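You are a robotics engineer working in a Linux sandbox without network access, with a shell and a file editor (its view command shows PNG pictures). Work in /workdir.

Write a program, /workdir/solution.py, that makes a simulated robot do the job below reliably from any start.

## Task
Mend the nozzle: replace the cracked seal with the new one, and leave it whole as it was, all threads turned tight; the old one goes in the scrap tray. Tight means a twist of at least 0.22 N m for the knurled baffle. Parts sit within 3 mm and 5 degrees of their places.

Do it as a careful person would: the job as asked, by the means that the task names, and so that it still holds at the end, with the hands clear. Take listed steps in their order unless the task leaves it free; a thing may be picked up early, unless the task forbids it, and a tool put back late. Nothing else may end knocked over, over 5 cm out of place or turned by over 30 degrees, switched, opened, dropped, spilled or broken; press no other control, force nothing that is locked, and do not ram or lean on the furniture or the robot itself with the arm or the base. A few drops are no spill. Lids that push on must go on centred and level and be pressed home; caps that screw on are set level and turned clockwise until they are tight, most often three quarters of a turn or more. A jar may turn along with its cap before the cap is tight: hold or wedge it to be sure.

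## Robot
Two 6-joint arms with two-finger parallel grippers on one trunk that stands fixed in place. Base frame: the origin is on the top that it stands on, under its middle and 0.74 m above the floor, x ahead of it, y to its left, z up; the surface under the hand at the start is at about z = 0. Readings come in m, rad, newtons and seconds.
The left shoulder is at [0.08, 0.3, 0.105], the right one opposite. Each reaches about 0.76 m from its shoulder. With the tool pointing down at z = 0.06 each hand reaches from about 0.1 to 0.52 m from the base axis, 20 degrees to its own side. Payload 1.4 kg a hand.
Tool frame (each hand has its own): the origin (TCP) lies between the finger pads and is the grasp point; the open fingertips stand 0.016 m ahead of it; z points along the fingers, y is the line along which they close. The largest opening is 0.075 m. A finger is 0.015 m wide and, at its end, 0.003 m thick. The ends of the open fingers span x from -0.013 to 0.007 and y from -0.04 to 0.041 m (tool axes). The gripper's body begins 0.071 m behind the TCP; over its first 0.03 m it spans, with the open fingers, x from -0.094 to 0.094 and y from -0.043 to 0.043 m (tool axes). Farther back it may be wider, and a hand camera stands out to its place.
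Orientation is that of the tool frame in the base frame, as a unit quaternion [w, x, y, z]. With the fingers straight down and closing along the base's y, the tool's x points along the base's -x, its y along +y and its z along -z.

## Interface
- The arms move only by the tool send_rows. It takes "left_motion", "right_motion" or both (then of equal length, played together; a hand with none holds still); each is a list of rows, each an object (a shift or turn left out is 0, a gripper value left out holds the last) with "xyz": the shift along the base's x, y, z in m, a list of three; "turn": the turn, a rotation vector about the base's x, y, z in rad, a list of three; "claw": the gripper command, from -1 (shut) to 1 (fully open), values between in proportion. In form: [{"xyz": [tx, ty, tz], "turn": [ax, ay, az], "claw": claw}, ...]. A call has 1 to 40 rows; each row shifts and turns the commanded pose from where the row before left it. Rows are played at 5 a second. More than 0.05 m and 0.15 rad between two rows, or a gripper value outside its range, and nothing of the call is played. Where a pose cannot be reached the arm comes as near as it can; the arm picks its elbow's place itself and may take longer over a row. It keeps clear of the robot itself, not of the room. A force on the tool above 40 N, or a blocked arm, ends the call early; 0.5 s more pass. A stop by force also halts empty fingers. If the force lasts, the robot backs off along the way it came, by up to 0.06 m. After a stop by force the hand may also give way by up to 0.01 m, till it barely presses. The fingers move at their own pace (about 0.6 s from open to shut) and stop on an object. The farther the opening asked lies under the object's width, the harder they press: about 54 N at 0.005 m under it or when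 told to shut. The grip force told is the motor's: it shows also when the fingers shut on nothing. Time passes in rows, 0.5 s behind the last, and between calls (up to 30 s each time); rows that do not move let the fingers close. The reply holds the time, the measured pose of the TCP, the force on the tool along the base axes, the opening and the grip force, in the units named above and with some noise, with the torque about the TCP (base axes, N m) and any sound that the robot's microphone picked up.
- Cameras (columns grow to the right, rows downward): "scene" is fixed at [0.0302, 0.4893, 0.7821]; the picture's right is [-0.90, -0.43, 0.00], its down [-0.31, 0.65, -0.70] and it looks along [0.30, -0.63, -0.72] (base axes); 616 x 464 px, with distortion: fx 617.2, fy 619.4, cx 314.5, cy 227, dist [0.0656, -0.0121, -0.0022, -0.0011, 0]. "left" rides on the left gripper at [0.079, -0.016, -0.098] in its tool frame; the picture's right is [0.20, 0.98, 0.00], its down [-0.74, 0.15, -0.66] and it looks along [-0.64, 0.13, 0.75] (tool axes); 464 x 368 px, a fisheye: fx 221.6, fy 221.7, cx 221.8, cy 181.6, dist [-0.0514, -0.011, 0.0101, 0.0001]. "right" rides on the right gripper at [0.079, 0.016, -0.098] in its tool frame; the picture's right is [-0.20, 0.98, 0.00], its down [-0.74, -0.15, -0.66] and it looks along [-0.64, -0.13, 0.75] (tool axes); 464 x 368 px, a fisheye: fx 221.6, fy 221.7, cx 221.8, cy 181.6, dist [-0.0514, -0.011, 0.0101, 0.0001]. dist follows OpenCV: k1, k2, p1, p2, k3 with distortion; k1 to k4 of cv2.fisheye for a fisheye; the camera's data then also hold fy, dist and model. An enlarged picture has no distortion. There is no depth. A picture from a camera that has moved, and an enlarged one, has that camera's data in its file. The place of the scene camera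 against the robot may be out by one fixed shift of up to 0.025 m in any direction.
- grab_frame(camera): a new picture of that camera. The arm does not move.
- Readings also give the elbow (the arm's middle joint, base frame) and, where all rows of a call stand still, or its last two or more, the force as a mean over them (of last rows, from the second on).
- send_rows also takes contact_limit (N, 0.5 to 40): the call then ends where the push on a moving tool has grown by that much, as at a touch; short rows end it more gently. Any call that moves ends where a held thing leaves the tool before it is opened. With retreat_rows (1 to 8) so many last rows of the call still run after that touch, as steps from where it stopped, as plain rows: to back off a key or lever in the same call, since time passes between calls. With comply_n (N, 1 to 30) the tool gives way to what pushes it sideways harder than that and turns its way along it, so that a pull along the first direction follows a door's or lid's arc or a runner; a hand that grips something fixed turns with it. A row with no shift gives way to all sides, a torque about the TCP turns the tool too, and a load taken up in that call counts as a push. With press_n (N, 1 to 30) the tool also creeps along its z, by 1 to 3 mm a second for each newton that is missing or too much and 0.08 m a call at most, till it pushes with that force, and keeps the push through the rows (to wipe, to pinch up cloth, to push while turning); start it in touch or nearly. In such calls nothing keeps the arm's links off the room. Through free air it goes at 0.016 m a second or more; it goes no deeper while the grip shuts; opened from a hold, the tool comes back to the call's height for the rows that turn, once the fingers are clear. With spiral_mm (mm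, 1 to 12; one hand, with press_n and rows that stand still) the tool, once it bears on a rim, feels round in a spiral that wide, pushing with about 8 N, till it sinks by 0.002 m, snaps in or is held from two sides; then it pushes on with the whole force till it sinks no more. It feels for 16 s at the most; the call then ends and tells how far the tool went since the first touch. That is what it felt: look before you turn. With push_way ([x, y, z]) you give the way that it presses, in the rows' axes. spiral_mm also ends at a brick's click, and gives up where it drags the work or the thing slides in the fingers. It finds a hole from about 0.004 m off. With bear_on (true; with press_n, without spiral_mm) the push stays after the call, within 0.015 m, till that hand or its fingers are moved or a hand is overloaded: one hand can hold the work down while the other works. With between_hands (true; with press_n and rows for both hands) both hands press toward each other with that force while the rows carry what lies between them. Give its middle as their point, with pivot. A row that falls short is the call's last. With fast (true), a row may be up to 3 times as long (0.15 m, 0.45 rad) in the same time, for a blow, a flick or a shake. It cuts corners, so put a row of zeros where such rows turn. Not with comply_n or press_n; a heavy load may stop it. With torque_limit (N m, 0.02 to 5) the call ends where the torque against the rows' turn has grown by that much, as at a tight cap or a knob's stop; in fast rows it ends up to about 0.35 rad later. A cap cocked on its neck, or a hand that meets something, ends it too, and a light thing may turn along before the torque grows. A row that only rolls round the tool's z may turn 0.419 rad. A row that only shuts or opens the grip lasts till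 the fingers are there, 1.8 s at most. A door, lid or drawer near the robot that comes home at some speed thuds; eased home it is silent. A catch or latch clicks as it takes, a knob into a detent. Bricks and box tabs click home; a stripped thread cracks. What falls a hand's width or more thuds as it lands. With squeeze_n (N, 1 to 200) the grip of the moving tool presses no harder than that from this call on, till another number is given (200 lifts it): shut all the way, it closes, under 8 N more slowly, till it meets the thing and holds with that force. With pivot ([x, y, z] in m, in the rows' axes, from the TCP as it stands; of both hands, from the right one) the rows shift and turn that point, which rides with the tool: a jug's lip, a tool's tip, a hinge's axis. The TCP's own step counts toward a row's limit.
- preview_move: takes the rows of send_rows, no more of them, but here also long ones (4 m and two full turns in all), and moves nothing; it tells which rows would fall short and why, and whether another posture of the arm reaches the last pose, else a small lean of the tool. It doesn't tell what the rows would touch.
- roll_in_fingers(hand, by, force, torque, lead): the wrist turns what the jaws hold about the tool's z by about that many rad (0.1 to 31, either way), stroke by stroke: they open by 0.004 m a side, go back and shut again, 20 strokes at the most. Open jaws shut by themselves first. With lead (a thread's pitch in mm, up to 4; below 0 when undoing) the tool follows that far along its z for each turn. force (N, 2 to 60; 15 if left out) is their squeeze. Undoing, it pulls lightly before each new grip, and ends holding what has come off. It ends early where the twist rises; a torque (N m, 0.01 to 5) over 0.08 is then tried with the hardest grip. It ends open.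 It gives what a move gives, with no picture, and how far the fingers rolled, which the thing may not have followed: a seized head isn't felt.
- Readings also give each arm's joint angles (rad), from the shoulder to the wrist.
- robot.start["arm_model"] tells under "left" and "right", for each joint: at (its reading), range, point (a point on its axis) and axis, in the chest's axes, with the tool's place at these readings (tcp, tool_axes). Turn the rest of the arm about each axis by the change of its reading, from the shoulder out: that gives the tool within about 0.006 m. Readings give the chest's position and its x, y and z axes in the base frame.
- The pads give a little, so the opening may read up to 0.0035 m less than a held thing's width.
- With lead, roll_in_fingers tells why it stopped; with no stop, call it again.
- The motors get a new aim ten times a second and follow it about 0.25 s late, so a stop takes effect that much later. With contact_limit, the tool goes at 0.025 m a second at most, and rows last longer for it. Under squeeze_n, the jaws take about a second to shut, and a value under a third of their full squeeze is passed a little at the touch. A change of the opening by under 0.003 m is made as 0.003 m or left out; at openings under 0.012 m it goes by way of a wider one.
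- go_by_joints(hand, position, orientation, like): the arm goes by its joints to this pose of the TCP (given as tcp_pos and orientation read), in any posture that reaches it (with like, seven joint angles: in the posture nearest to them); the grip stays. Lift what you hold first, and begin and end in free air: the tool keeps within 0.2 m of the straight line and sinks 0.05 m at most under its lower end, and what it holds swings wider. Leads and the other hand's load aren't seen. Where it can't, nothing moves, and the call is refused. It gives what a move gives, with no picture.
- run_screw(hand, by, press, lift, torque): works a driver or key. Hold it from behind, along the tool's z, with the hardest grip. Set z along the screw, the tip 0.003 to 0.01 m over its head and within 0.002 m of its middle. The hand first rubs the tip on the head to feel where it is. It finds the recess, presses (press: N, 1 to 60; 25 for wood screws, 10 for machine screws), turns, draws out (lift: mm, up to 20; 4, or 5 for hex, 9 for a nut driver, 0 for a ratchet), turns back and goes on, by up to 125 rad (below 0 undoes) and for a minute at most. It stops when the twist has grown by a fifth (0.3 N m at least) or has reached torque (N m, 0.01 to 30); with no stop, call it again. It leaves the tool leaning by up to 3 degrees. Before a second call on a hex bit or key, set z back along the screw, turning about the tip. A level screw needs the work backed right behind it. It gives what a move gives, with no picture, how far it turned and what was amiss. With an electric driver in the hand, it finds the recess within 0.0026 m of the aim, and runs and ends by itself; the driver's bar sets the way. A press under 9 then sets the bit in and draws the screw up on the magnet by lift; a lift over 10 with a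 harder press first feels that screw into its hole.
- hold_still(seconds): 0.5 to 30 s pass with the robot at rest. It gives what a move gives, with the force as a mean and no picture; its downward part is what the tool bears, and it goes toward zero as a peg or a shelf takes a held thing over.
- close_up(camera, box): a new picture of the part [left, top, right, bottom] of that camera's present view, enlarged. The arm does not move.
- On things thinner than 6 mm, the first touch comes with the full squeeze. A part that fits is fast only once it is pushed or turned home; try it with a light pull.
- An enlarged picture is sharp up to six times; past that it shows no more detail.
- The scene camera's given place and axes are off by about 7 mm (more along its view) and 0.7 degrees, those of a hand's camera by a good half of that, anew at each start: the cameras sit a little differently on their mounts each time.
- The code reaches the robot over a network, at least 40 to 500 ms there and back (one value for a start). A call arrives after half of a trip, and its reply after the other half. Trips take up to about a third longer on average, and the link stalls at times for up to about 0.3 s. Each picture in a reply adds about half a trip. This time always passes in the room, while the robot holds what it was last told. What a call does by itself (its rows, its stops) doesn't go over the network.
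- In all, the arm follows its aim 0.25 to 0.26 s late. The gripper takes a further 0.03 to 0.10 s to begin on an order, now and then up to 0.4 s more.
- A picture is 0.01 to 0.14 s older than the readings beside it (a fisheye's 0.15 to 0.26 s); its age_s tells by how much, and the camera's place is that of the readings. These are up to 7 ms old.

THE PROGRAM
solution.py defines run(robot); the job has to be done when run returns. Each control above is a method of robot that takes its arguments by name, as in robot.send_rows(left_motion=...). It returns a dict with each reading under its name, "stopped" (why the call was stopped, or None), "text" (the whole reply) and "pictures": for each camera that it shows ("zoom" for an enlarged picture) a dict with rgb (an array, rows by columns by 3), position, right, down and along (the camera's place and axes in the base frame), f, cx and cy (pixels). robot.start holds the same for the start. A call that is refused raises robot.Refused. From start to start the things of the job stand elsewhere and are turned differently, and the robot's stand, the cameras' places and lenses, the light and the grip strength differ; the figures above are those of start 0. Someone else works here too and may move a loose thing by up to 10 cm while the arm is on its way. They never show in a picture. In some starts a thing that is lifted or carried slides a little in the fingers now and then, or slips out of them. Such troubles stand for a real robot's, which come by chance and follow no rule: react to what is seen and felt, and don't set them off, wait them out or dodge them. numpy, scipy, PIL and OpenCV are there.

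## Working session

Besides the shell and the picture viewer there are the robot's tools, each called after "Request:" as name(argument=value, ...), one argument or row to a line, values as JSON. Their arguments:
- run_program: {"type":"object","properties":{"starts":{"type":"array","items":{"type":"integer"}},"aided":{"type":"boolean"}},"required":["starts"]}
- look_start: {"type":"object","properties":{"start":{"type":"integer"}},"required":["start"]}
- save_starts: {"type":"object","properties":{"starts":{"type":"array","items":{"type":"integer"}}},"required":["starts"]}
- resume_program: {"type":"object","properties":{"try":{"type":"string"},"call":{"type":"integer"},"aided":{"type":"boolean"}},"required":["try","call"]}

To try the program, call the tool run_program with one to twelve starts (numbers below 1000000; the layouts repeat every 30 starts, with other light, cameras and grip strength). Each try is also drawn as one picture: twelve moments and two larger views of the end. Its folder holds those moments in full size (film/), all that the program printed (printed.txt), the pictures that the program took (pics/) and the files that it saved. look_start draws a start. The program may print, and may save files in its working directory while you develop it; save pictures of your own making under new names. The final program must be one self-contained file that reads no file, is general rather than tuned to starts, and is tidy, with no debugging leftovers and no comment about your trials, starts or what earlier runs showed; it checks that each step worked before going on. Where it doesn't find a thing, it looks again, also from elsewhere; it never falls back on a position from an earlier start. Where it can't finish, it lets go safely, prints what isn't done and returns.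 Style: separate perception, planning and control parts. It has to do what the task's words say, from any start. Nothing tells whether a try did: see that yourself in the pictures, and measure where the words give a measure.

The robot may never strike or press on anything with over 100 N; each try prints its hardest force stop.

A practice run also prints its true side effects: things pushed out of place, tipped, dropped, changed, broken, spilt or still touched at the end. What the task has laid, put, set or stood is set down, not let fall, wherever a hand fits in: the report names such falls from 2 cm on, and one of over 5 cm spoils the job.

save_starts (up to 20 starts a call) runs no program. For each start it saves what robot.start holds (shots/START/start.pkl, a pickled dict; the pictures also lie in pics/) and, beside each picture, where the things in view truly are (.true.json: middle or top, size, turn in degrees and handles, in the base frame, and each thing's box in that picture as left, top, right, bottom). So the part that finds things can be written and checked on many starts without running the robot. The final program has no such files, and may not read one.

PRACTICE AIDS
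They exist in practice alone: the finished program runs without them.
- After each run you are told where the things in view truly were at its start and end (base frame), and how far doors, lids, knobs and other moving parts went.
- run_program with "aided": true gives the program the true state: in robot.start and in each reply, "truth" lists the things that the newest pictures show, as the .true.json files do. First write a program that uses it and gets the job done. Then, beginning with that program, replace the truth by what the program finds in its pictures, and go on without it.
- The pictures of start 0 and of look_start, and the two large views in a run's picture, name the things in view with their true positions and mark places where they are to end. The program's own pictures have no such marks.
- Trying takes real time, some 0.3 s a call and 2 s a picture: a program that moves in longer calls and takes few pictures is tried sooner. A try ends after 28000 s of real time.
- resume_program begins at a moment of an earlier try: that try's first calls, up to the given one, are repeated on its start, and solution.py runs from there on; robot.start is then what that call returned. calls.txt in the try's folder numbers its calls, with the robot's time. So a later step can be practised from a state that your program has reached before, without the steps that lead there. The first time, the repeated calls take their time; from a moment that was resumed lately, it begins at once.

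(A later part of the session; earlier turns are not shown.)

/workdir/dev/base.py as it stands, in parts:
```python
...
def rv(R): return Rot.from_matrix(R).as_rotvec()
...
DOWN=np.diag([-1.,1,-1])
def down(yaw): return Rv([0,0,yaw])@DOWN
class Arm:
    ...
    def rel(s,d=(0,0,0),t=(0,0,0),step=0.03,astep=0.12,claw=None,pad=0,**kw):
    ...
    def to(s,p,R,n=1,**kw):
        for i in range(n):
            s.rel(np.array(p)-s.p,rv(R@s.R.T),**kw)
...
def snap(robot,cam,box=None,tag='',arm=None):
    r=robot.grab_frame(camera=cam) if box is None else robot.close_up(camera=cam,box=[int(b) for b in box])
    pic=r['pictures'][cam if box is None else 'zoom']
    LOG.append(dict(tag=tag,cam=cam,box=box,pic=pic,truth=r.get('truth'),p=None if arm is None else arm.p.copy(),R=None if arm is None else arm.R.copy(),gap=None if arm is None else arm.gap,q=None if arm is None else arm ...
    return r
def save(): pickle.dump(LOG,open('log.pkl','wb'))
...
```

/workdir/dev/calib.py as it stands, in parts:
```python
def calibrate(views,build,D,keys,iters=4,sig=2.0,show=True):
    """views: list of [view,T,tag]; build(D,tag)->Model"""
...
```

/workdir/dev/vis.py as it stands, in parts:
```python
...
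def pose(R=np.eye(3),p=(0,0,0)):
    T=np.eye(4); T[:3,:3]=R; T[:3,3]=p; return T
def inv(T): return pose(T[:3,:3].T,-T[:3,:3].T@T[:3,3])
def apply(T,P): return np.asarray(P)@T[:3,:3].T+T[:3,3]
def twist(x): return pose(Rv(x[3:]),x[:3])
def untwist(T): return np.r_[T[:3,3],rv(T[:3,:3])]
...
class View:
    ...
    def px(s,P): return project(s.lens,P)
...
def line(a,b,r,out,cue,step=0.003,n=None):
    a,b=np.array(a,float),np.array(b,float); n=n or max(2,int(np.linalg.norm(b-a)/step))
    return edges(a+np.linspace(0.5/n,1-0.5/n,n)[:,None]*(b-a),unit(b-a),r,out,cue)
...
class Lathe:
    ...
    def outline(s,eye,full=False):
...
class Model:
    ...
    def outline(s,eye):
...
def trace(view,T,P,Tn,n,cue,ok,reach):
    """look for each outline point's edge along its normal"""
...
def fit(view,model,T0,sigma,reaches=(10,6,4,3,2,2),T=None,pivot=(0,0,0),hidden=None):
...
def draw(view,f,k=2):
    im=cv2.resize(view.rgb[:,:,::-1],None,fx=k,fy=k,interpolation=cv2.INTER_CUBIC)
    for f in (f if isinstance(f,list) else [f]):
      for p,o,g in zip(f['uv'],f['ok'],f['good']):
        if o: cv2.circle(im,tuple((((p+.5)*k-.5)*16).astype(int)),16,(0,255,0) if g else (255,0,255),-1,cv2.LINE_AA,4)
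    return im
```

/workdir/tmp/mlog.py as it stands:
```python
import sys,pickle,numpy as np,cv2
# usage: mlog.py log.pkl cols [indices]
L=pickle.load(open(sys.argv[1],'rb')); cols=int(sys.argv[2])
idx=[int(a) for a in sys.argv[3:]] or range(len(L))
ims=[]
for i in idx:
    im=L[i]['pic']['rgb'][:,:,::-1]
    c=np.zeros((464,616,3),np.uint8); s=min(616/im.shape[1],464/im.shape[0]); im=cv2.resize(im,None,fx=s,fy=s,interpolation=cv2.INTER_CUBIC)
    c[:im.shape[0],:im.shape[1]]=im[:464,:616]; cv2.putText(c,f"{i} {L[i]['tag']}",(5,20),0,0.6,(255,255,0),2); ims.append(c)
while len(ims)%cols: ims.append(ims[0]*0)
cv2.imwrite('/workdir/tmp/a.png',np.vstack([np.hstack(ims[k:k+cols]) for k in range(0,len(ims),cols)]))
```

Request:
run_program(
  starts=[16],
  aided=true,
)

```text
start 16: the program ran to its end; ended at 34 s after 31 calls; force stops 0; side effects: none; picture: runs/008_start16/film.png
truly, at the start (base frame, m): new seal middle [0.194, 0.097, 0.006], turned 165.0 degrees; flow ring middle [0.23, -0.065, 0.054], turned -90.0 degrees; pattern sleeve middle [0.23, -0.065, 0.078], turned -90.0 degrees; toothed ring middle [0.23, -0.065, 0.1], turned -90.0 degrees; knurled baffle middle [0.23, -0.065, 0.114], turned -90.0 degrees; cracked seal middle [0.23, -0.065, 0.042], turned -90.0 degrees; scrap tray top [0.235, -0.305, 0.004], turned -90.0 degrees; scrap tray middle [0.235, -0.305, 0.015], turned -90.0 degrees; leaflet middle [0.512, -0.126, 0.133], turned -104.0 degrees
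truly, at the end (base frame, m): new seal middle [0.194, 0.097, 0.006], turned 165.0 degrees; flow ring middle [0.23, -0.065, 0.054], turned -90.0 degrees; pattern sleeve middle [0.23, -0.065, 0.078], turned -90.0 degrees; toothed ring middle [0.23, -0.065, 0.1], turned -90.0 degrees; knurled baffle middle [0.23, -0.065, 0.114], turned -90.0 degrees; cracked seal middle [0.23, -0.065, 0.042], turned -90.0 degrees; scrap tray top [0.235, -0.305, 0.004], turned -90.0 degrees; scrap tray middle [0.235, -0.305, 0.015], turned -90.0 degrees; leaflet middle [0.512, -0.126, 0.133], turned -104.0 degrees
```

```bash
cd /workdir; python3 tmp/mlog.py runs/008_start16/log.pkl 3 0 1 2 4 6 9
```

```text
(no output)
```

View /workdir/tmp/a.png

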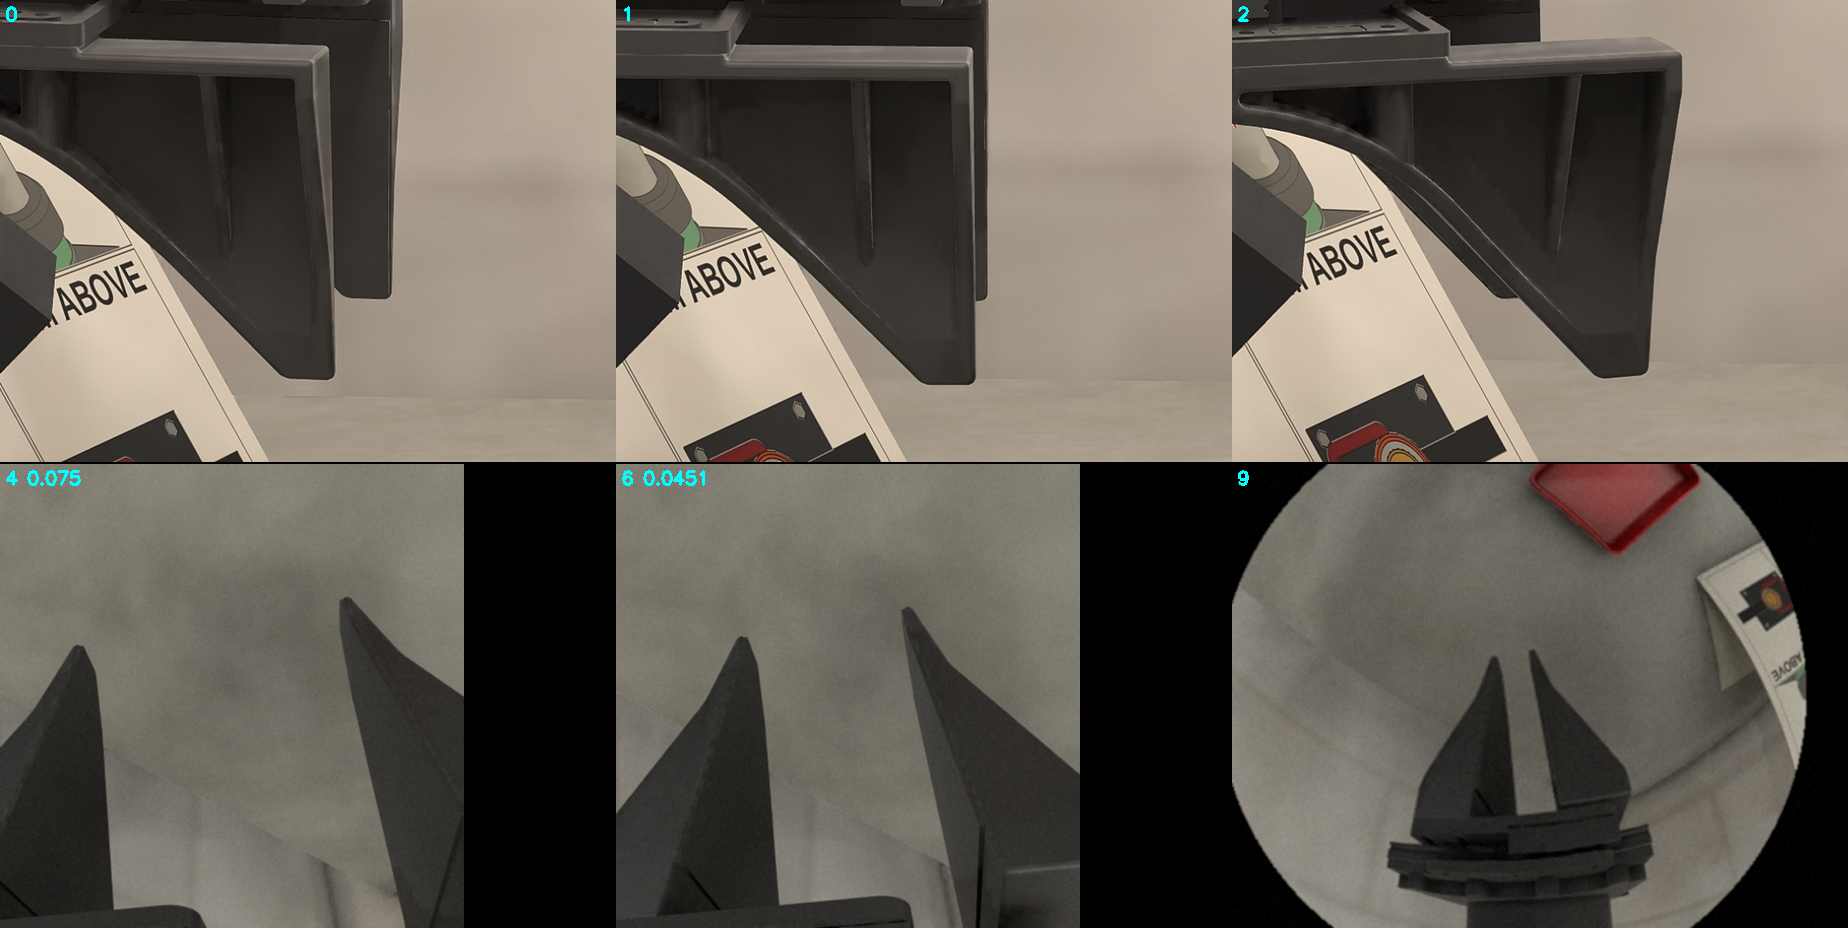

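```bash
cd /workdir; cat runs/008_start16/printed.txt; cat >> dev/shapes.py <<'E'
F=dict(x0=6.5,z0=16,x1=-4,t0=2.5,x2=-40,z2=-21,xk=6.5,zk=2,tk=5,x3=6.5,z3=-30,t3=20)
def fingers(F,gap):
    d={k:v/1000 for k,v in F.items()}; g=d.get; E=[]
    for s in (-1,1):
        y=s*gap/2
        E.append(line((g('x0'),y+s*0.0005,g('z0')),(g('x0'),y+s*(g('t0')-0.0005),g('z0')),0,(1,0,1),DARK,n=4))
        E.append(line((g('x0')-.001,y,g('z0')),(g('x1'),y,g('z0')),0,(0,-s,0),DARK,n=6))
        E.append(line((g('x1'),y,g('z0')),(g('x2'),y,g('z2')),0,(0,-s,0),DARK,n=16))
        E.append(line((g('x0'),y+s*g('t0'),g('z0')),(g('xk'),y+s*g('tk'),g('zk')),0,(0,s,0),DARK,n=10))
        E.append(line((g('xk'),y+s*g('tk'),g('zk')),(g('x3'),y+s*g('t3'),g('z3')),0,(0,s,0),DARK,n=12))
    return Model([],np.vstack(E))
E
cat > tmp/fin.py <<'E'
exec(open('dev/base.py').read()+open('dev/vis.py').read()+open('dev/shapes.py').read()+open('dev/calib.py').read())
L=pickle.load(open('runs/008_start16/log.pkl','rb'))
for l in L[:4]: print(l['p'],np.degrees(rv(l['R']@DOWN.T)),l['q'])
ims=[]
for l in (L[4],L[6]):
    v=View(l['pic']); mount=inv(pose(l['R'],l['p']))@v.T
    best=max((fit(v,fingers(F,l['gap']),inv(mount),[.004]*3+[.001]*3,reaches=(20,12,8,5,3,2),T=inv(mount)@pose(p=(dx,dy,0))) for dx in (-.005,0,.005) for dy in (-.005,0,.005)),key=lambda f:f['score'])
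    print(best['score'],untwist(mount@best['T'])*1000); ims.append(draw(v,best))
cv2.imwrite('tmp/a.png',np.hstack(ims))
E
python3 tmp/fin.py
```

```text
[ 0.331  -0.1014  0.1595] [ 0.1146 -0.8021 -0.1146] [0.564 0.4   0.    1.204 1.527 1.576 0.565]
[ 0.3313 -0.0894  0.1568] [ 0.2293 -0.917   8.0242] [0.606 0.44  0.    1.155 1.531 1.574 0.464]
[ 0.3317 -0.0837  0.1548] [ 0.3472 -1.1575 28.127 ] [0.651 0.469 0.    1.121 1.531 1.571 0.161]
[ 0.3327 -0.0826  0.1543] [ 0.3472 -1.0416 28.2384] [0.653 0.478 0.    1.108 1.536 1.573 0.161]
0.5909090909090909 [ 3.2793  2.5293 -4.599   0.1756 -0.0369 -0.1455]
0.5729166666666666 [ 3.3126  2.5603 -4.7265  0.0732 -0.0343 -0.0012]
```

View /workdir/tmp/a.png

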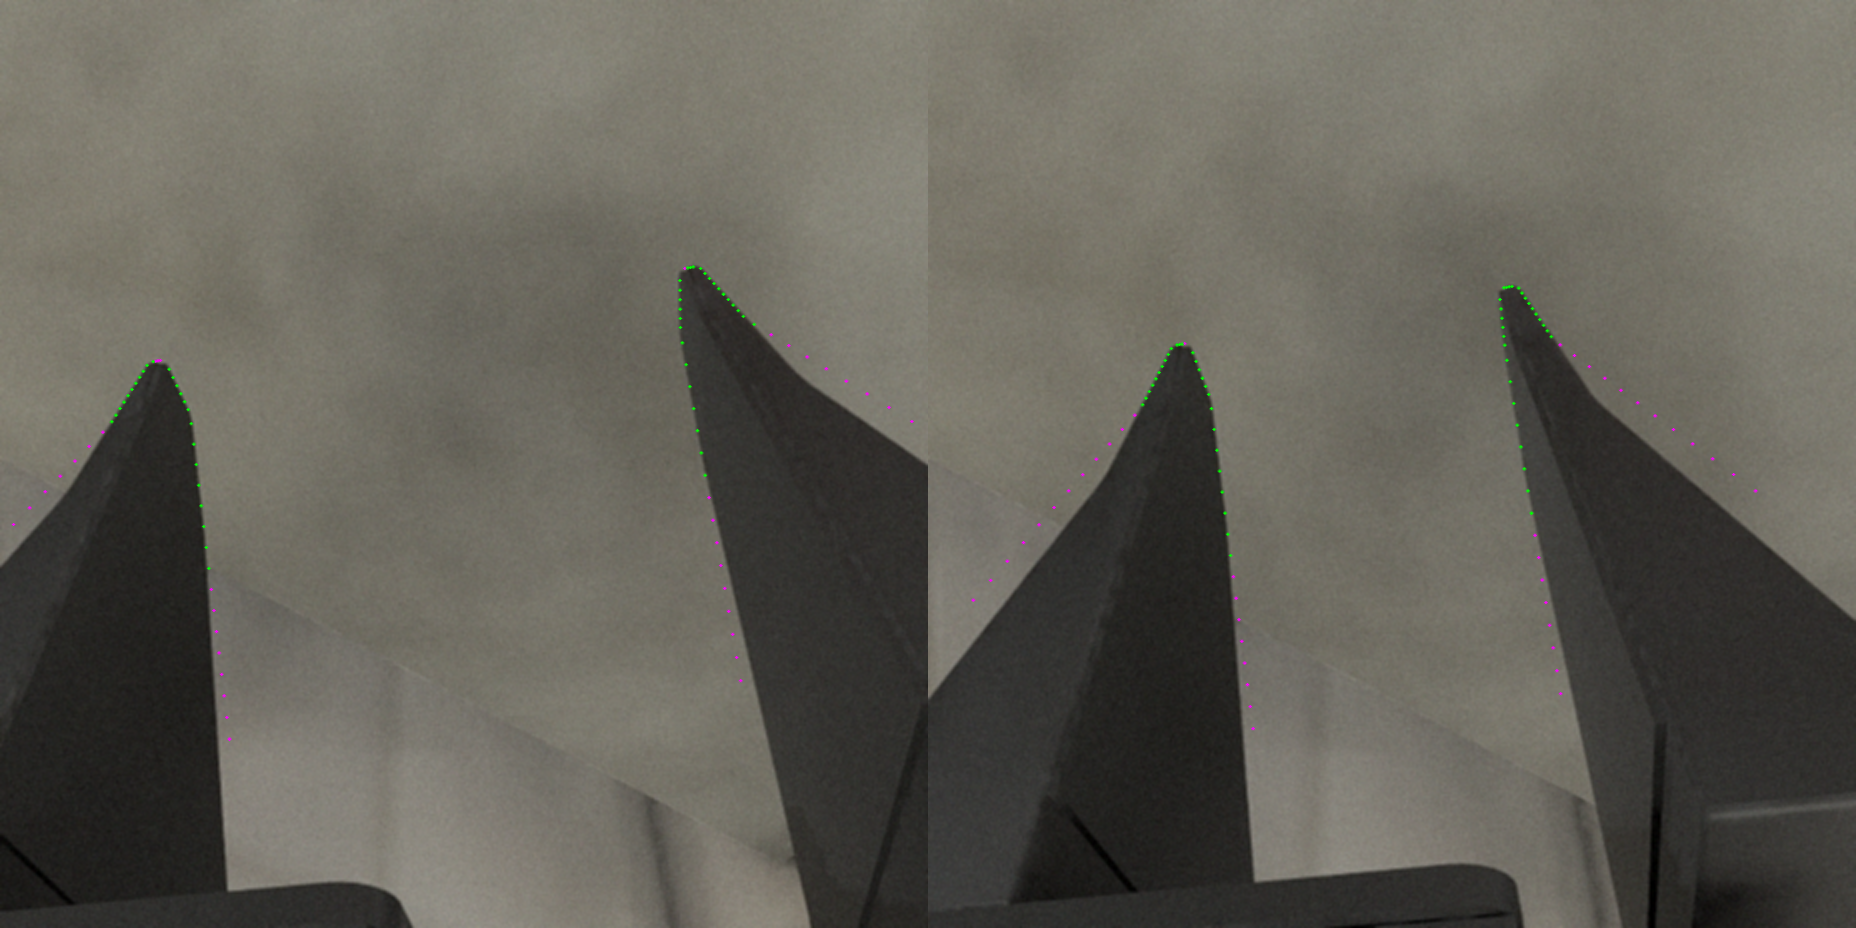

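```bash
cd /workdir; cat > dev/e5.py <<'E'
def run(robot):
    a=Arm(robot,'right'); b=Arm(robot,'left')
    a.to([0.3,-0.3,0.14],down(0.0)); a.to([0.22,-0.5,0.12],down(-0.9))
    for c in (1,0.4,-0.2):
        a.rel(claw=c,pad=4); snap(robot,'right',[132,120,332,250],arm=a,tag=str(a.gap))
    snap(robot,'right',arm=a)
    b.to([0.27,0.27,0.12],down(0.0))
    for c in (1,0):
        b.rel(claw=c,pad=4); snap(robot,'left',[122,120,322,250],arm=b,tag=str(b.gap))
    snap(robot,'scene')
    save()
E
cat dev/base.py dev/e5.py > solution.py
```

```text
(no output)
```

Request:
run_program(
  starts=[0,21,24,17,28,12],
  aided=true,
)

```text
start 0: the program ran to its end; ended at 15 s after 15 calls; force stops 0; side effects: none; picture: runs/009_start0/film.png
truly, at the start (base frame, m): new seal middle [0.266, 0.113, 0.006], turned -42.0 degrees; flow ring middle [0.28, -0.065, 0.054], turned -90.0 degrees; pattern sleeve middle [0.28, -0.065, 0.078], turned -90.0 degrees; toothed ring middle [0.28, -0.065, 0.1], turned -90.0 degrees; knurled baffle middle [0.28, -0.065, 0.114], turned -90.0 degrees; cracked seal middle [0.28, -0.065, 0.042], turned -90.0 degrees; scrap tray top [0.285, -0.305, 0.004], turned -90.0 degrees; scrap tray middle [0.285, -0.305, 0.015], turned -90.0 degrees; leaflet middle [0.526, -0.042, 0.133], turned -109.0 degrees
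truly, at the end (base frame, m): new seal middle [0.266, 0.113, 0.006], turned -42.0 degrees; flow ring middle [0.28, -0.065, 0.054], turned -90.0 degrees; pattern sleeve middle [0.28, -0.065, 0.078], turned -90.0 degrees; toothed ring middle [0.28, -0.065, 0.1], turned -90.0 degrees; knurled baffle middle [0.28, -0.065, 0.114], turned -90.0 degrees; cracked seal middle [0.28, -0.065, 0.042], turned -90.0 degrees; scrap tray top [0.285, -0.305, 0.004], turned -90.0 degrees; scrap tray middle [0.285, -0.305, 0.015], turned -90.0 degrees; leaflet middle [0.526, -0.042, 0.133], turned -109.0 degrees

start 21: the program ran to its end; ended at 16 s after 15 calls; force stops 0; side effects: none; picture: runs/009_start21/film.png
truly, at the start (base frame, m): new seal middle [0.163, -0.022, 0.006], turned -177.0 degrees; flow ring middle [0.23, -0.165, 0.054], turned -90.0 degrees; pattern sleeve middle [0.23, -0.165, 0.078], turned -90.0 degrees; toothed ring middle [0.23, -0.165, 0.1], turned -90.0 degrees; knurled baffle middle [0.23, -0.165, 0.114], turned -90.0 degrees; scrap tray top [0.235, -0.405, 0.004], turned -90.0 degrees; leaflet middle [0.503, -0.275, 0.133], turned -103.0 degrees; scrap tray middle [0.235, -0.405, 0.015], turned -90.0 degrees; gauge rest middle [0.275, 0.7, 0.01], turned -90.0 degrees
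truly, at the end (base frame, m): new seal middle [0.163, -0.022, 0.006], turned -177.0 degrees; flow ring middle [0.23, -0.165, 0.054], turned -90.0 degrees; pattern sleeve middle [0.23, -0.165, 0.078], turned -90.0 degrees; toothed ring middle [0.23, -0.165, 0.1], turned -90.0 degrees; knurled baffle middle [0.23, -0.165, 0.114], turned -90.0 degrees; scrap tray top [0.235, -0.405, 0.004], turned -90.0 degrees; scrap tray middle [0.235, -0.405, 0.015], turned -90.0 degrees; leaflet middle [0.503, -0.275, 0.133], turned -103.0 degrees; gauge rest middle [0.275, 0.7, 0.01], turned -90.0 degrees

start 24: the program ran to its end; ended at 15 s after 15 calls; force stops 0; side effects: none; picture: runs/009_start24/film.png
truly, at the start (base frame, m): new seal middle [0.369, -0.045, 0.006], turned -143.0 degrees; flow ring middle [0.315, -0.131, 0.054], turned -45.0 degrees; pattern sleeve middle [0.315, -0.131, 0.078], turned -45.0 degrees; toothed ring middle [0.315, -0.131, 0.1], turned -45.0 degrees; knurled baffle middle [0.315, -0.131, 0.114], turned -45.0 degrees; cracked seal middle [0.315, -0.131, 0.042], turned -45.0 degrees; scrap tray top [0.488, -0.297, 0.004], turned -45.0 degrees; scrap tray middle [0.488, -0.297, 0.015], turned -45.0 degrees; leaflet middle [0.492, 0.085, 0.133], turned -34.0 degrees
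truly, at the end (base frame, m): new seal middle [0.369, -0.045, 0.006], turned -143.0 degrees; flow ring middle [0.315, -0.131, 0.054], turned -45.0 degrees; pattern sleeve middle [0.315, -0.131, 0.078], turned -45.0 degrees; toothed ring middle [0.315, -0.131, 0.1], turned -45.0 degrees; knurled baffle middle [0.315, -0.131, 0.114], turned -45.0 degrees; scrap tray top [0.488, -0.297, 0.004], turned -45.0 degrees; leaflet middle [0.49, 0.084, 0.133], turned -34.0 degrees; scrap tray middle [0.488, -0.297, 0.015], turned -45.0 degrees

start 17: the program ran to its end; ended at 14 s after 15 calls; force stops 0; side effects: none; picture: runs/009_start17/film.png
truly, at the start (base frame, m): new seal middle [0.154, 0.039, 0.006], turned -137.0 degrees; flow ring middle [0.315, -0.131, 0.054], turned -45.0 degrees; pattern sleeve middle [0.315, -0.131, 0.078], turned -45.0 degrees; toothed ring middle [0.315, -0.131, 0.1], turned -45.0 degrees; knurled baffle middle [0.315, -0.131, 0.114], turned -45.0 degrees; cracked seal middle [0.315, -0.131, 0.042], turned -45.0 degrees; scrap tray top [0.488, -0.297, 0.004], turned -45.0 degrees; scrap tray middle [0.488, -0.297, 0.015], turned -45.0 degrees; leaflet middle [0.496, 0.034, 0.133], turned -46.0 degrees
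truly, at the end (base frame, m): new seal middle [0.154, 0.039, 0.006], turned -137.0 degrees; flow ring middle [0.315, -0.131, 0.054], turned -45.0 degrees; pattern sleeve middle [0.315, -0.131, 0.078], turned -45.0 degrees; toothed ring middle [0.315, -0.131, 0.1], turned -45.0 degrees; knurled baffle middle [0.315, -0.131, 0.114], turned -45.0 degrees; cracked seal middle [0.315, -0.131, 0.042], turned -45.0 degrees; scrap tray top [0.488, -0.297, 0.004], turned -45.0 degrees; leaflet middle [0.496, 0.034, 0.133], turned -46.0 degrees; scrap tray middle [0.488, -0.297, 0.015], turned -45.0 degrees

start 28: the program ran to its end; ended at 14 s after 15 calls; force stops 0; side effects: none; picture: runs/009_start28/film.png
truly, at the start (base frame, m): new seal middle [0.148, -0.171, 0.006], turned 47.0 degrees; flow ring middle [0.23, -0.115, 0.054], turned -90.0 degrees; pattern sleeve middle [0.23, -0.115, 0.078], turned -90.0 degrees; toothed ring middle [0.23, -0.115, 0.1], turned -90.0 degrees; knurled baffle middle [0.23, -0.115, 0.114], turned -90.0 degrees; cracked seal middle [0.23, -0.115, 0.042], turned -90.0 degrees; scrap tray top [0.235, -0.355, 0.004], turned -90.0 degrees; leaflet middle [0.437, -0.238, 0.133], turned -81.0 degrees; scrap tray middle [0.235, -0.355, 0.015], turned -90.0 degrees
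truly, at the end (base frame, m): new seal middle [0.148, -0.171, 0.006], turned 47.0 degrees; flow ring middle [0.23, -0.115, 0.054], turned -90.0 degrees; pattern sleeve middle [0.23, -0.115, 0.078], turned -90.0 degrees; toothed ring middle [0.23, -0.115, 0.1], turned -90.0 degrees; knurled baffle middle [0.23, -0.115, 0.114], turned -90.0 degrees; cracked seal middle [0.23, -0.115, 0.042], turned -90.0 degrees; scrap tray top [0.235, -0.355, 0.004], turned -90.0 degrees; scrap tray middle [0.235, -0.355, 0.015], turned -90.0 degrees; leaflet middle [0.437, -0.238, 0.133], turned -81.0 degrees

start 12: the program ran to its end; ended at 17 s after 15 calls; force stops 0; side effects: none; picture: runs/009_start12/film.png
truly, at the start (base frame, m): new seal middle [0.202, 0.129, 0.006], turned -68.0 degrees; flow ring middle [0.28, -0.065, 0.054], turned -90.0 degrees; pattern sleeve middle [0.28, -0.065, 0.078], turned -90.0 degrees; toothed ring middle [0.28, -0.065, 0.1], turned -90.0 degrees; knurled baffle middle [0.28, -0.065, 0.114], turned -90.0 degrees; cracked seal middle [0.28, -0.065, 0.042], turned -90.0 degrees; scrap tray top [0.285, -0.305, 0.004], turned -90.0 degrees; scrap tray middle [0.285, -0.305, 0.015], turned -90.0 degrees; leaflet middle [0.588, -0.103, 0.133], turned -97.0 degrees
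truly, at the end (base frame, m): new seal middle [0.202, 0.129, 0.006], turned -68.0 degrees; flow ring middle [0.28, -0.065, 0.054], turned -90.0 degrees; pattern sleeve middle [0.28, -0.065, 0.078], turned -90.0 degrees; toothed ring middle [0.28, -0.065, 0.1], turned -90.0 degrees; knurled baffle middle [0.28, -0.065, 0.114], turned -90.0 degrees; scrap tray top [0.285, -0.305, 0.004], turned -90.0 degrees; scrap tray middle [0.285, -0.305, 0.015], turned -90.0 degrees
```

```bash
cd /workdir; python3 - <<'E'
s=open('dev/shapes.py').read()
s=s.replace("xk=6.5,zk=2,tk=5,x3=6.5,z3=-30,t3=20)","xk=6.5,zk=-8,tk=7,x3=6.5,z3=-30,t3=19,y0=0,y2=0)").replace("x2=-40,z2=-21","x2=-40,z2=-21").replace("y=s*gap/2","y=s*(gap/2+g('y0'))").replace("(g('x2'),y,g('z2'))","(g('x2'),y+s*g('y2'),g('z2'))").replace("y0=0,y2=0","y0=0,y2=0.8")
open('dev/shapes.py','w').write(s)
E
cat > tmp/fin.py <<'E'
exec(open('dev/base.py').read()+open('dev/vis.py').read()+open('dev/shapes.py').read()+open('dev/calib.py').read())
views=[]
def acq(v,M,T0):
    return max((fit(v,M,T0,[.004]*3+[.004]*3,reaches=(20,12,8,5,3,2),T=T0@pose(p=(dx,dy,0))) for dx in (-.007,0,.007) for dy in (-.007,0,.007)),key=lambda f:f['score'])
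for st in (0,21,24,17,28,12):
    L=pickle.load(open(f'runs/009_start{st}/log.pkl','rb'))
    for l in L[:3]+L[4:6]:
        v=View(l['pic']); mount=inv(pose(l['R'],l['p']))@v.T
        f=acq(v,fingers(F,l['gap']),inv(mount)); views.append([v,f['T'],l['gap'],mount,st,l['cam']])
F=calibrate(views,fingers,F,'x1 t0 z2 zk tk t3 y0 y2'.split(),iters=5,sig=1)
E=[]
for v,T,gap,mount,st,cam in views:
    f=fit(v,fingers(F,gap),inv(mount),[.004]*3+[.004]*3,T=T,reaches=(4,3,2,2)); x=untwist(mount@f['T']); E.append(x)
    print(st,cam,gap,round(f['score'],2),(x[:3]*1000).round(1),np.degrees(x[3:]).round(2))
print(np.mean(E,0)*1000); print(F)
pickle.dump(F,open('tmp/F.pkl','wb'))
E
python3 tmp/fin.py
```

```text
0 [0.6268 0.3834]
1 [0.7521 0.4289]
2 [0.9713 0.3371]
3 [0.9678 0.3188]
4 [0.9647 0.3141]
x1=-6.24(0.17), t0=2.72(0.04), z2=-21.87(0.46), zk=-10.70(0.36), tk=7.03(0.13), t3=14.60(0.33), y0=-0.96(0.21), y2=1.41(0.06)
0 right 0.0751 0.97 [ 3.2  2.1 -0.3] [ 0.   -0.42  0.11]
0 right 0.053 0.97 [ 4.2  1.7 -1.5] [-0.01 -0.49  0.12]
0 right 0.0299 0.79 [ 6.5  2.5 -4.6] [ 0.09 -0.16  0.05]
0 left 0.0751 0.95 [-0.2 -2.3 -0.6] [-0.01 -0.43 -0.13]
0 left 0.0381 0.74 [ 1.7 -2.8 -2.7] [-0.14 -0.16 -0.17]
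21 right 0.0749 0.97 [-1.3  5.2 -2.2] [-0.1  -0.49  0.16]
21 right 0.0531 0.96 [-0.6  5.3 -3. ] [-0.08 -0.46  0.21]
21 right 0.0301 0.7 [ 1.2  5.5 -4.8] [ 0.15 -0.1   0.02]
21 left 0.0749 0.91 [-0.4 -3.6 -4.9] [ 0.14 -0.35 -0.15]
21 left 0.0381 0.82 [ 1.3 -4.1 -6.7] [ 0.03 -0.2  -0.06]
24 right 0.0752 0.98 [-5.   0.8  0.9] [ 0.22 -0.46 -0.01]
24 right 0.0528 0.92 [-3.2  1.1 -1.1] [ 0.14 -0.45  0.07]
24 right 0.03 0.74 [-1.1  1.3 -3.4] [ 0.2  -0.11  0.  ]
24 left 0.0752 0.86 [ 4.8  3.  -2.5] [ 0.01 -0.43 -0.19]
24 left 0.038 0.67 [ 7.2  2.2 -5.3] [-0.15 -0.11 -0.13]
17 right 0.075 0.97 [  4.2   1.2 -10.8] [ 0.13 -0.36  0.18]
17 right 0.053 0.91 [  5.    1.3 -11.8] [ 0.11 -0.51  0.24]
17 right 0.0299 0.73 [  7.2   1.7 -14.4] [ 0.26 -0.15  0.13]
17 left 0.075 0.94 [-5.1  1.9  0.2] [-0.24 -0.37 -0.13]
17 left 0.0381 0.76 [-3.3  1.3 -2.6] [ 0.16 -0.23 -0.11]
28 right 0.0751 0.92 [  2.5   1.5 -10.1] [ 0.16 -0.4   0.08]
28 right 0.0529 0.79 [  3.7   1.6 -11.3] [ 0.1  -0.22  0.03]
28 right 0.03 0.78 [  5.4   1.8 -13.2] [ 0.23 -0.12 -0.01]
28 left 0.0751 0.8 [-0.2 -3.9 -0.6] [ 0.01 -0.24 -0.07]
28 left 0.0381 0.71 [ 1.7 -4.1 -2.9] [-0.13 -0.11 -0.03]
12 right 0.075 0.98 [ 2.   1.2 -0.8] [ 0.21 -0.41  0.09]
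12 right 0.0529 0.93 [ 3.1  1.4 -2.3] [ 0.24 -0.48  0.17]
12 right 0.03 0.73 [ 4.8  1.7 -5.4] [ 0.   -0.29  0.16]
12 left 0.075 0.96 [-0.1 -0.5 -4.8] [ 0.03 -0.42 -0.22]
12 left 0.038 0.79 [ 1.9 -0.8 -7.2] [-0.18 -0.21 -0.15]
[ 1.7063  0.8426 -4.6971  0.9125 -5.4471  0.1375]
{'x0': 6.5, 'z0': 16, 'x1': np.float64(-6.239818448916292), 't0': np.float64(2.720911990670702), 'x2': -40, 'z2': np.float64(-21.870102043408476), 'xk': 6.5, 'zk': np.float64(-10.698705097574534), 'tk': np.float64(7.0329276719073), 'x3': 6.5, 'z3': -30, 't3': np.float64(14.595175877399251), 'y0': np.float64(-0.9613982898231723), 'y2': np.float64(1.4136560255500539)}
```

```bash
cd /workdir; python3 - <<'E'
s=open('dev/shapes.py').read()
i=s.index('F=dict(')
s=s[:i]+'''F=dict(x0=6.5,z0=16,x1=-5,z1=16,t0=2.7,x2=-40,z2=-21.5,xk=6.5,zk=-10.7,tk=7,x3=6.5,z3=-30,t3=14.6,y0=-0.5,y1=-0.5,y2=1)
def fingers(F,gap):
    d={k:v/1000 for k,v in F.items()}; g=d.get; E=[]
    for s in (-1,1):
        P=lambda x,y,z: (g(x),s*(gap/2+g(y)),g(z))
        a,b,c,e,k,r=P('x0','y0','z0'),P('x1','y1','z1'),P('x2','y2','z2'),P('x0','t0','z0'),P('xk','tk','zk'),P('x3','t3','z3')
        E+=[line(a,e,0,(1,0,1),DARK,n=5)[1:-1],line(a,b,0,(0,-s,0),DARK,n=7)[1:],line(b,c,0,(0,-s,0),DARK,n=16),line(e,k,0,(0,s,0),DARK,n=14),line(k,r,0,(0,s,0),DARK,n=10)]
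    return Model([],np.vstack(E))
'''
open('dev/shapes.py','w').write(s)
E
cat > tmp/fin2.py <<'E'
exec(open('dev/base.py').read()+open('dev/vis.py').read()+open('dev/shapes.py').read()+open('dev/calib.py').read())
from scipy.optimize import least_squares
G=[]
def acq(v,M,T0):
    return max((fit(v,M,T0,[.004]*3+[.004]*3,reaches=(20,12,8,5,3,2),T=T0@pose(p=(dx,dy,0))) for dx in (-.007,0,.007) for dy in (-.007,0,.007)),key=lambda f:f['score'])
for st in (0,21,24,17,28,12):
    L=pickle.load(open(f'runs/009_start{st}/log.pkl','rb'))
    for ls in (L[:3],L[4:6]):
        g=[]
        for l in ls:
            v=View(l['pic']); mount=inv(pose(l['R'],l['p']))@v.T
            g.append([v,acq(v,fingers(F,l['gap']),inv(mount))['T'],l['gap'],mount])
        G.append(g)
keys='x1 z1 t0 z2 xk zk tk x3 t3 y0 y1 y2'.split(); F0=dict(F)
x=np.r_[[F[k] for k in keys],np.concatenate([untwist(g[0][3]@g[0][1]) for g in G])]; nk=len(keys)
for it in range(5):
    obs=[]
    for j,g in enumerate(G):
        for v,T,gap,mount in g:
            if it>0: T=inv(mount)@twist(x[nk+6*j:nk+6*j+6])
            P,Tn,n,cue,ok,own=fingers(F,gap).outline(inv(T)[:3,3]); uv,m,off,w,ok=trace(v,T,P,Tn,n,cue,ok,4 if it<3 else 2)
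            obs.append((j,v,gap,mount,uv+m*off[:,None],m,w))
    def res(x):
        Fx=dict(F,**dict(zip(keys,x))); out=[]; cache={}
        for j,v,gap,mount,uv,m,w in obs:
            P=fingers(Fx,gap).fixed[:,:3]; out.append(((v.px(apply(inv(mount)@twist(x[nk+6*j:nk+6*j+6]),P))-uv)*m).sum(1)*w/0.5)
        return np.r_[np.concatenate(out),(x[:nk]-[F0[k] for k in keys])/3,x[nk:]/np.tile([.003]*3+[.004]*3,len(G))]
    s=least_squares(res,x,loss='soft_l1',x_scale=np.r_[[1]*nk,[.001]*6*len(G)],max_nfev=5); x=s.x; F=dict(F,**dict(zip(keys,map(float,x))))
    print(np.sqrt(np.mean(s.fun**2))*.5,{k:round(F[k],2) for k in keys})
X=x[nk:].reshape(-1,6); print(np.c_[X[:,:3]*1000,np.degrees(X[:,3:])].round(2)); print(X.mean(0)*1000)
for j,g in enumerate(G):
    for v,T,gap,mount in g:
        f=fit(v,fingers(F,gap),inv(mount),[.004]*3+[.004]*3,T=inv(mount)@twist(X[j]),reaches=(4,3,2,2)); print((untwist(mount@f['T'])[:3]*1000-X[j,:3]*1000).round(1),round(f['score'],2),end=' ')
    print()
pickle.dump(F,open('tmp/F.pkl','wb'))
E
time python3 tmp/fin2.py
```

```text
0.7687994116958936 {'x1': -5.8, 'z1': 16.49, 't0': 2.57, 'z2': -21.7, 'xk': 5.51, 'zk': -10.36, 'tk': 7.94, 'x3': 6.25, 't3': 15.92, 'y0': -0.02, 'y1': -0.22, 'y2': 1.41}
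0.6373755687022696 {'x1': -5.85, 'z1': 16.51, 't0': 2.63, 'z2': -21.68, 'xk': 5.62, 'zk': -10.37, 'tk': 7.83, 'x3': 5.86, 't3': 15.41, 'y0': -0.06, 'y1': -0.21, 'y2': 1.32}
0.567862504535979 {'x1': -5.75, 'z1': 14.76, 't0': 2.93, 'z2': -23.33, 'xk': 6.86, 'zk': -11.66, 'tk': 7.53, 'x3': 6.52, 't3': 15.67, 'y0': 0.15, 'y1': -0.15, 'y2': 1.47}
0.5466312976704679 {'x1': -6.22, 'z1': 14.82, 't0': 2.87, 'z2': -23.34, 'xk': 6.68, 'zk': -11.32, 'tk': 7.58, 'x3': 7.6, 't3': 14.17, 'y0': 0.06, 'y1': -0.14, 'y2': 1.43}
0.5038669980029096 {'x1': -6.33, 'z1': 14.63, 't0': 2.88, 'z2': -23.36, 'xk': 6.76, 'zk': -11.58, 'tk': 7.57, 'x3': 6.95, 't3': 14.98, 'y0': 0.06, 'y1': -0.14, 'y2': 1.45}
[[ 1.04  1.42  2.97 -0.3  -0.13 -0.19]
 [-2.86 -2.17  3.02 -0.28 -0.06 -0.67]
 [-3.96  5.02  1.32 -0.16 -0.01  0.31]
 [-3.06 -3.47 -1.47  0.11  0.03 -0.49]
 [-7.26  0.32  4.32  0.11 -0.05 -0.09]
 [ 2.19  3.15  1.28 -0.4  -0.29 -0.98]
 [ 1.88  0.74 -7.7   0.02  0.12  0.23]
 [-7.94  2.16  4.03 -0.56  0.24 -0.72]
 [ 0.09  0.92 -7.11 -0.19 -0.55 -0.26]
 [-3.03 -3.62  2.73 -0.1  -0.95 -0.26]
 [-0.34  0.79  2.45  0.25  0.2   0.26]
 [-2.53  0.02 -1.58  0.12  0.12 -0.06]]
[-2.1481  0.4408  0.3556 -1.9974 -1.9457 -4.2455]
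[-0.2  0.3  0.2] 0.98 [-0.1 -0.3  0.1] 0.99 [ 0.3  0.2 -0.4] 0.99 
[ 0.2  0.2 -0.1] 0.99 [0. 0. 0.] 0.96 
[ 0.1 -0.1 -0.1] 0.98 [-0.1 -0.1  0.2] 0.99 [-0.3 -0.   0.4] 0.95 
[ 0.2  0.3 -0. ] 0.95 [-0.1  0.   0.3] 1.0 
[-0.3 -0.   0.1] 0.99 [ 0.5  0.2 -0.6] 0.99 [ 0.2 -0.  -0.1] 0.97 
[ 0.2  0.4 -0.3] 0.91 [ 0.5 -0.1 -0.7] 0.9 
[-0.  -0.   0.1] 0.98 [-0.  -0.1  0.1] 0.98 [ 0.1  0.  -0.1] 0.96 
[ 0.2  0.3 -0.3] 0.98 [ 0.1 -0.  -0.1] 0.94 
[-0.1  0.1  0.2] 0.98 [ 0.2  0.1 -0.1] 0.97 [-0.1 -0.   0.5] 0.97 
[ 0.2  0.1 -0. ] 0.99 [0.1 0.  0.1] 0.96 
[-0.  -0.1  0.2] 0.99 [ 0.1  0.  -0.1] 0.98 [-0.2 -0.  -0. ] 0.95 
[-0.1 -0.1  0.2] 0.98 [-0.  0.  0.] 0.97 
real	0m31.120s
user	0m32.178s
sys	0m0.187s
```

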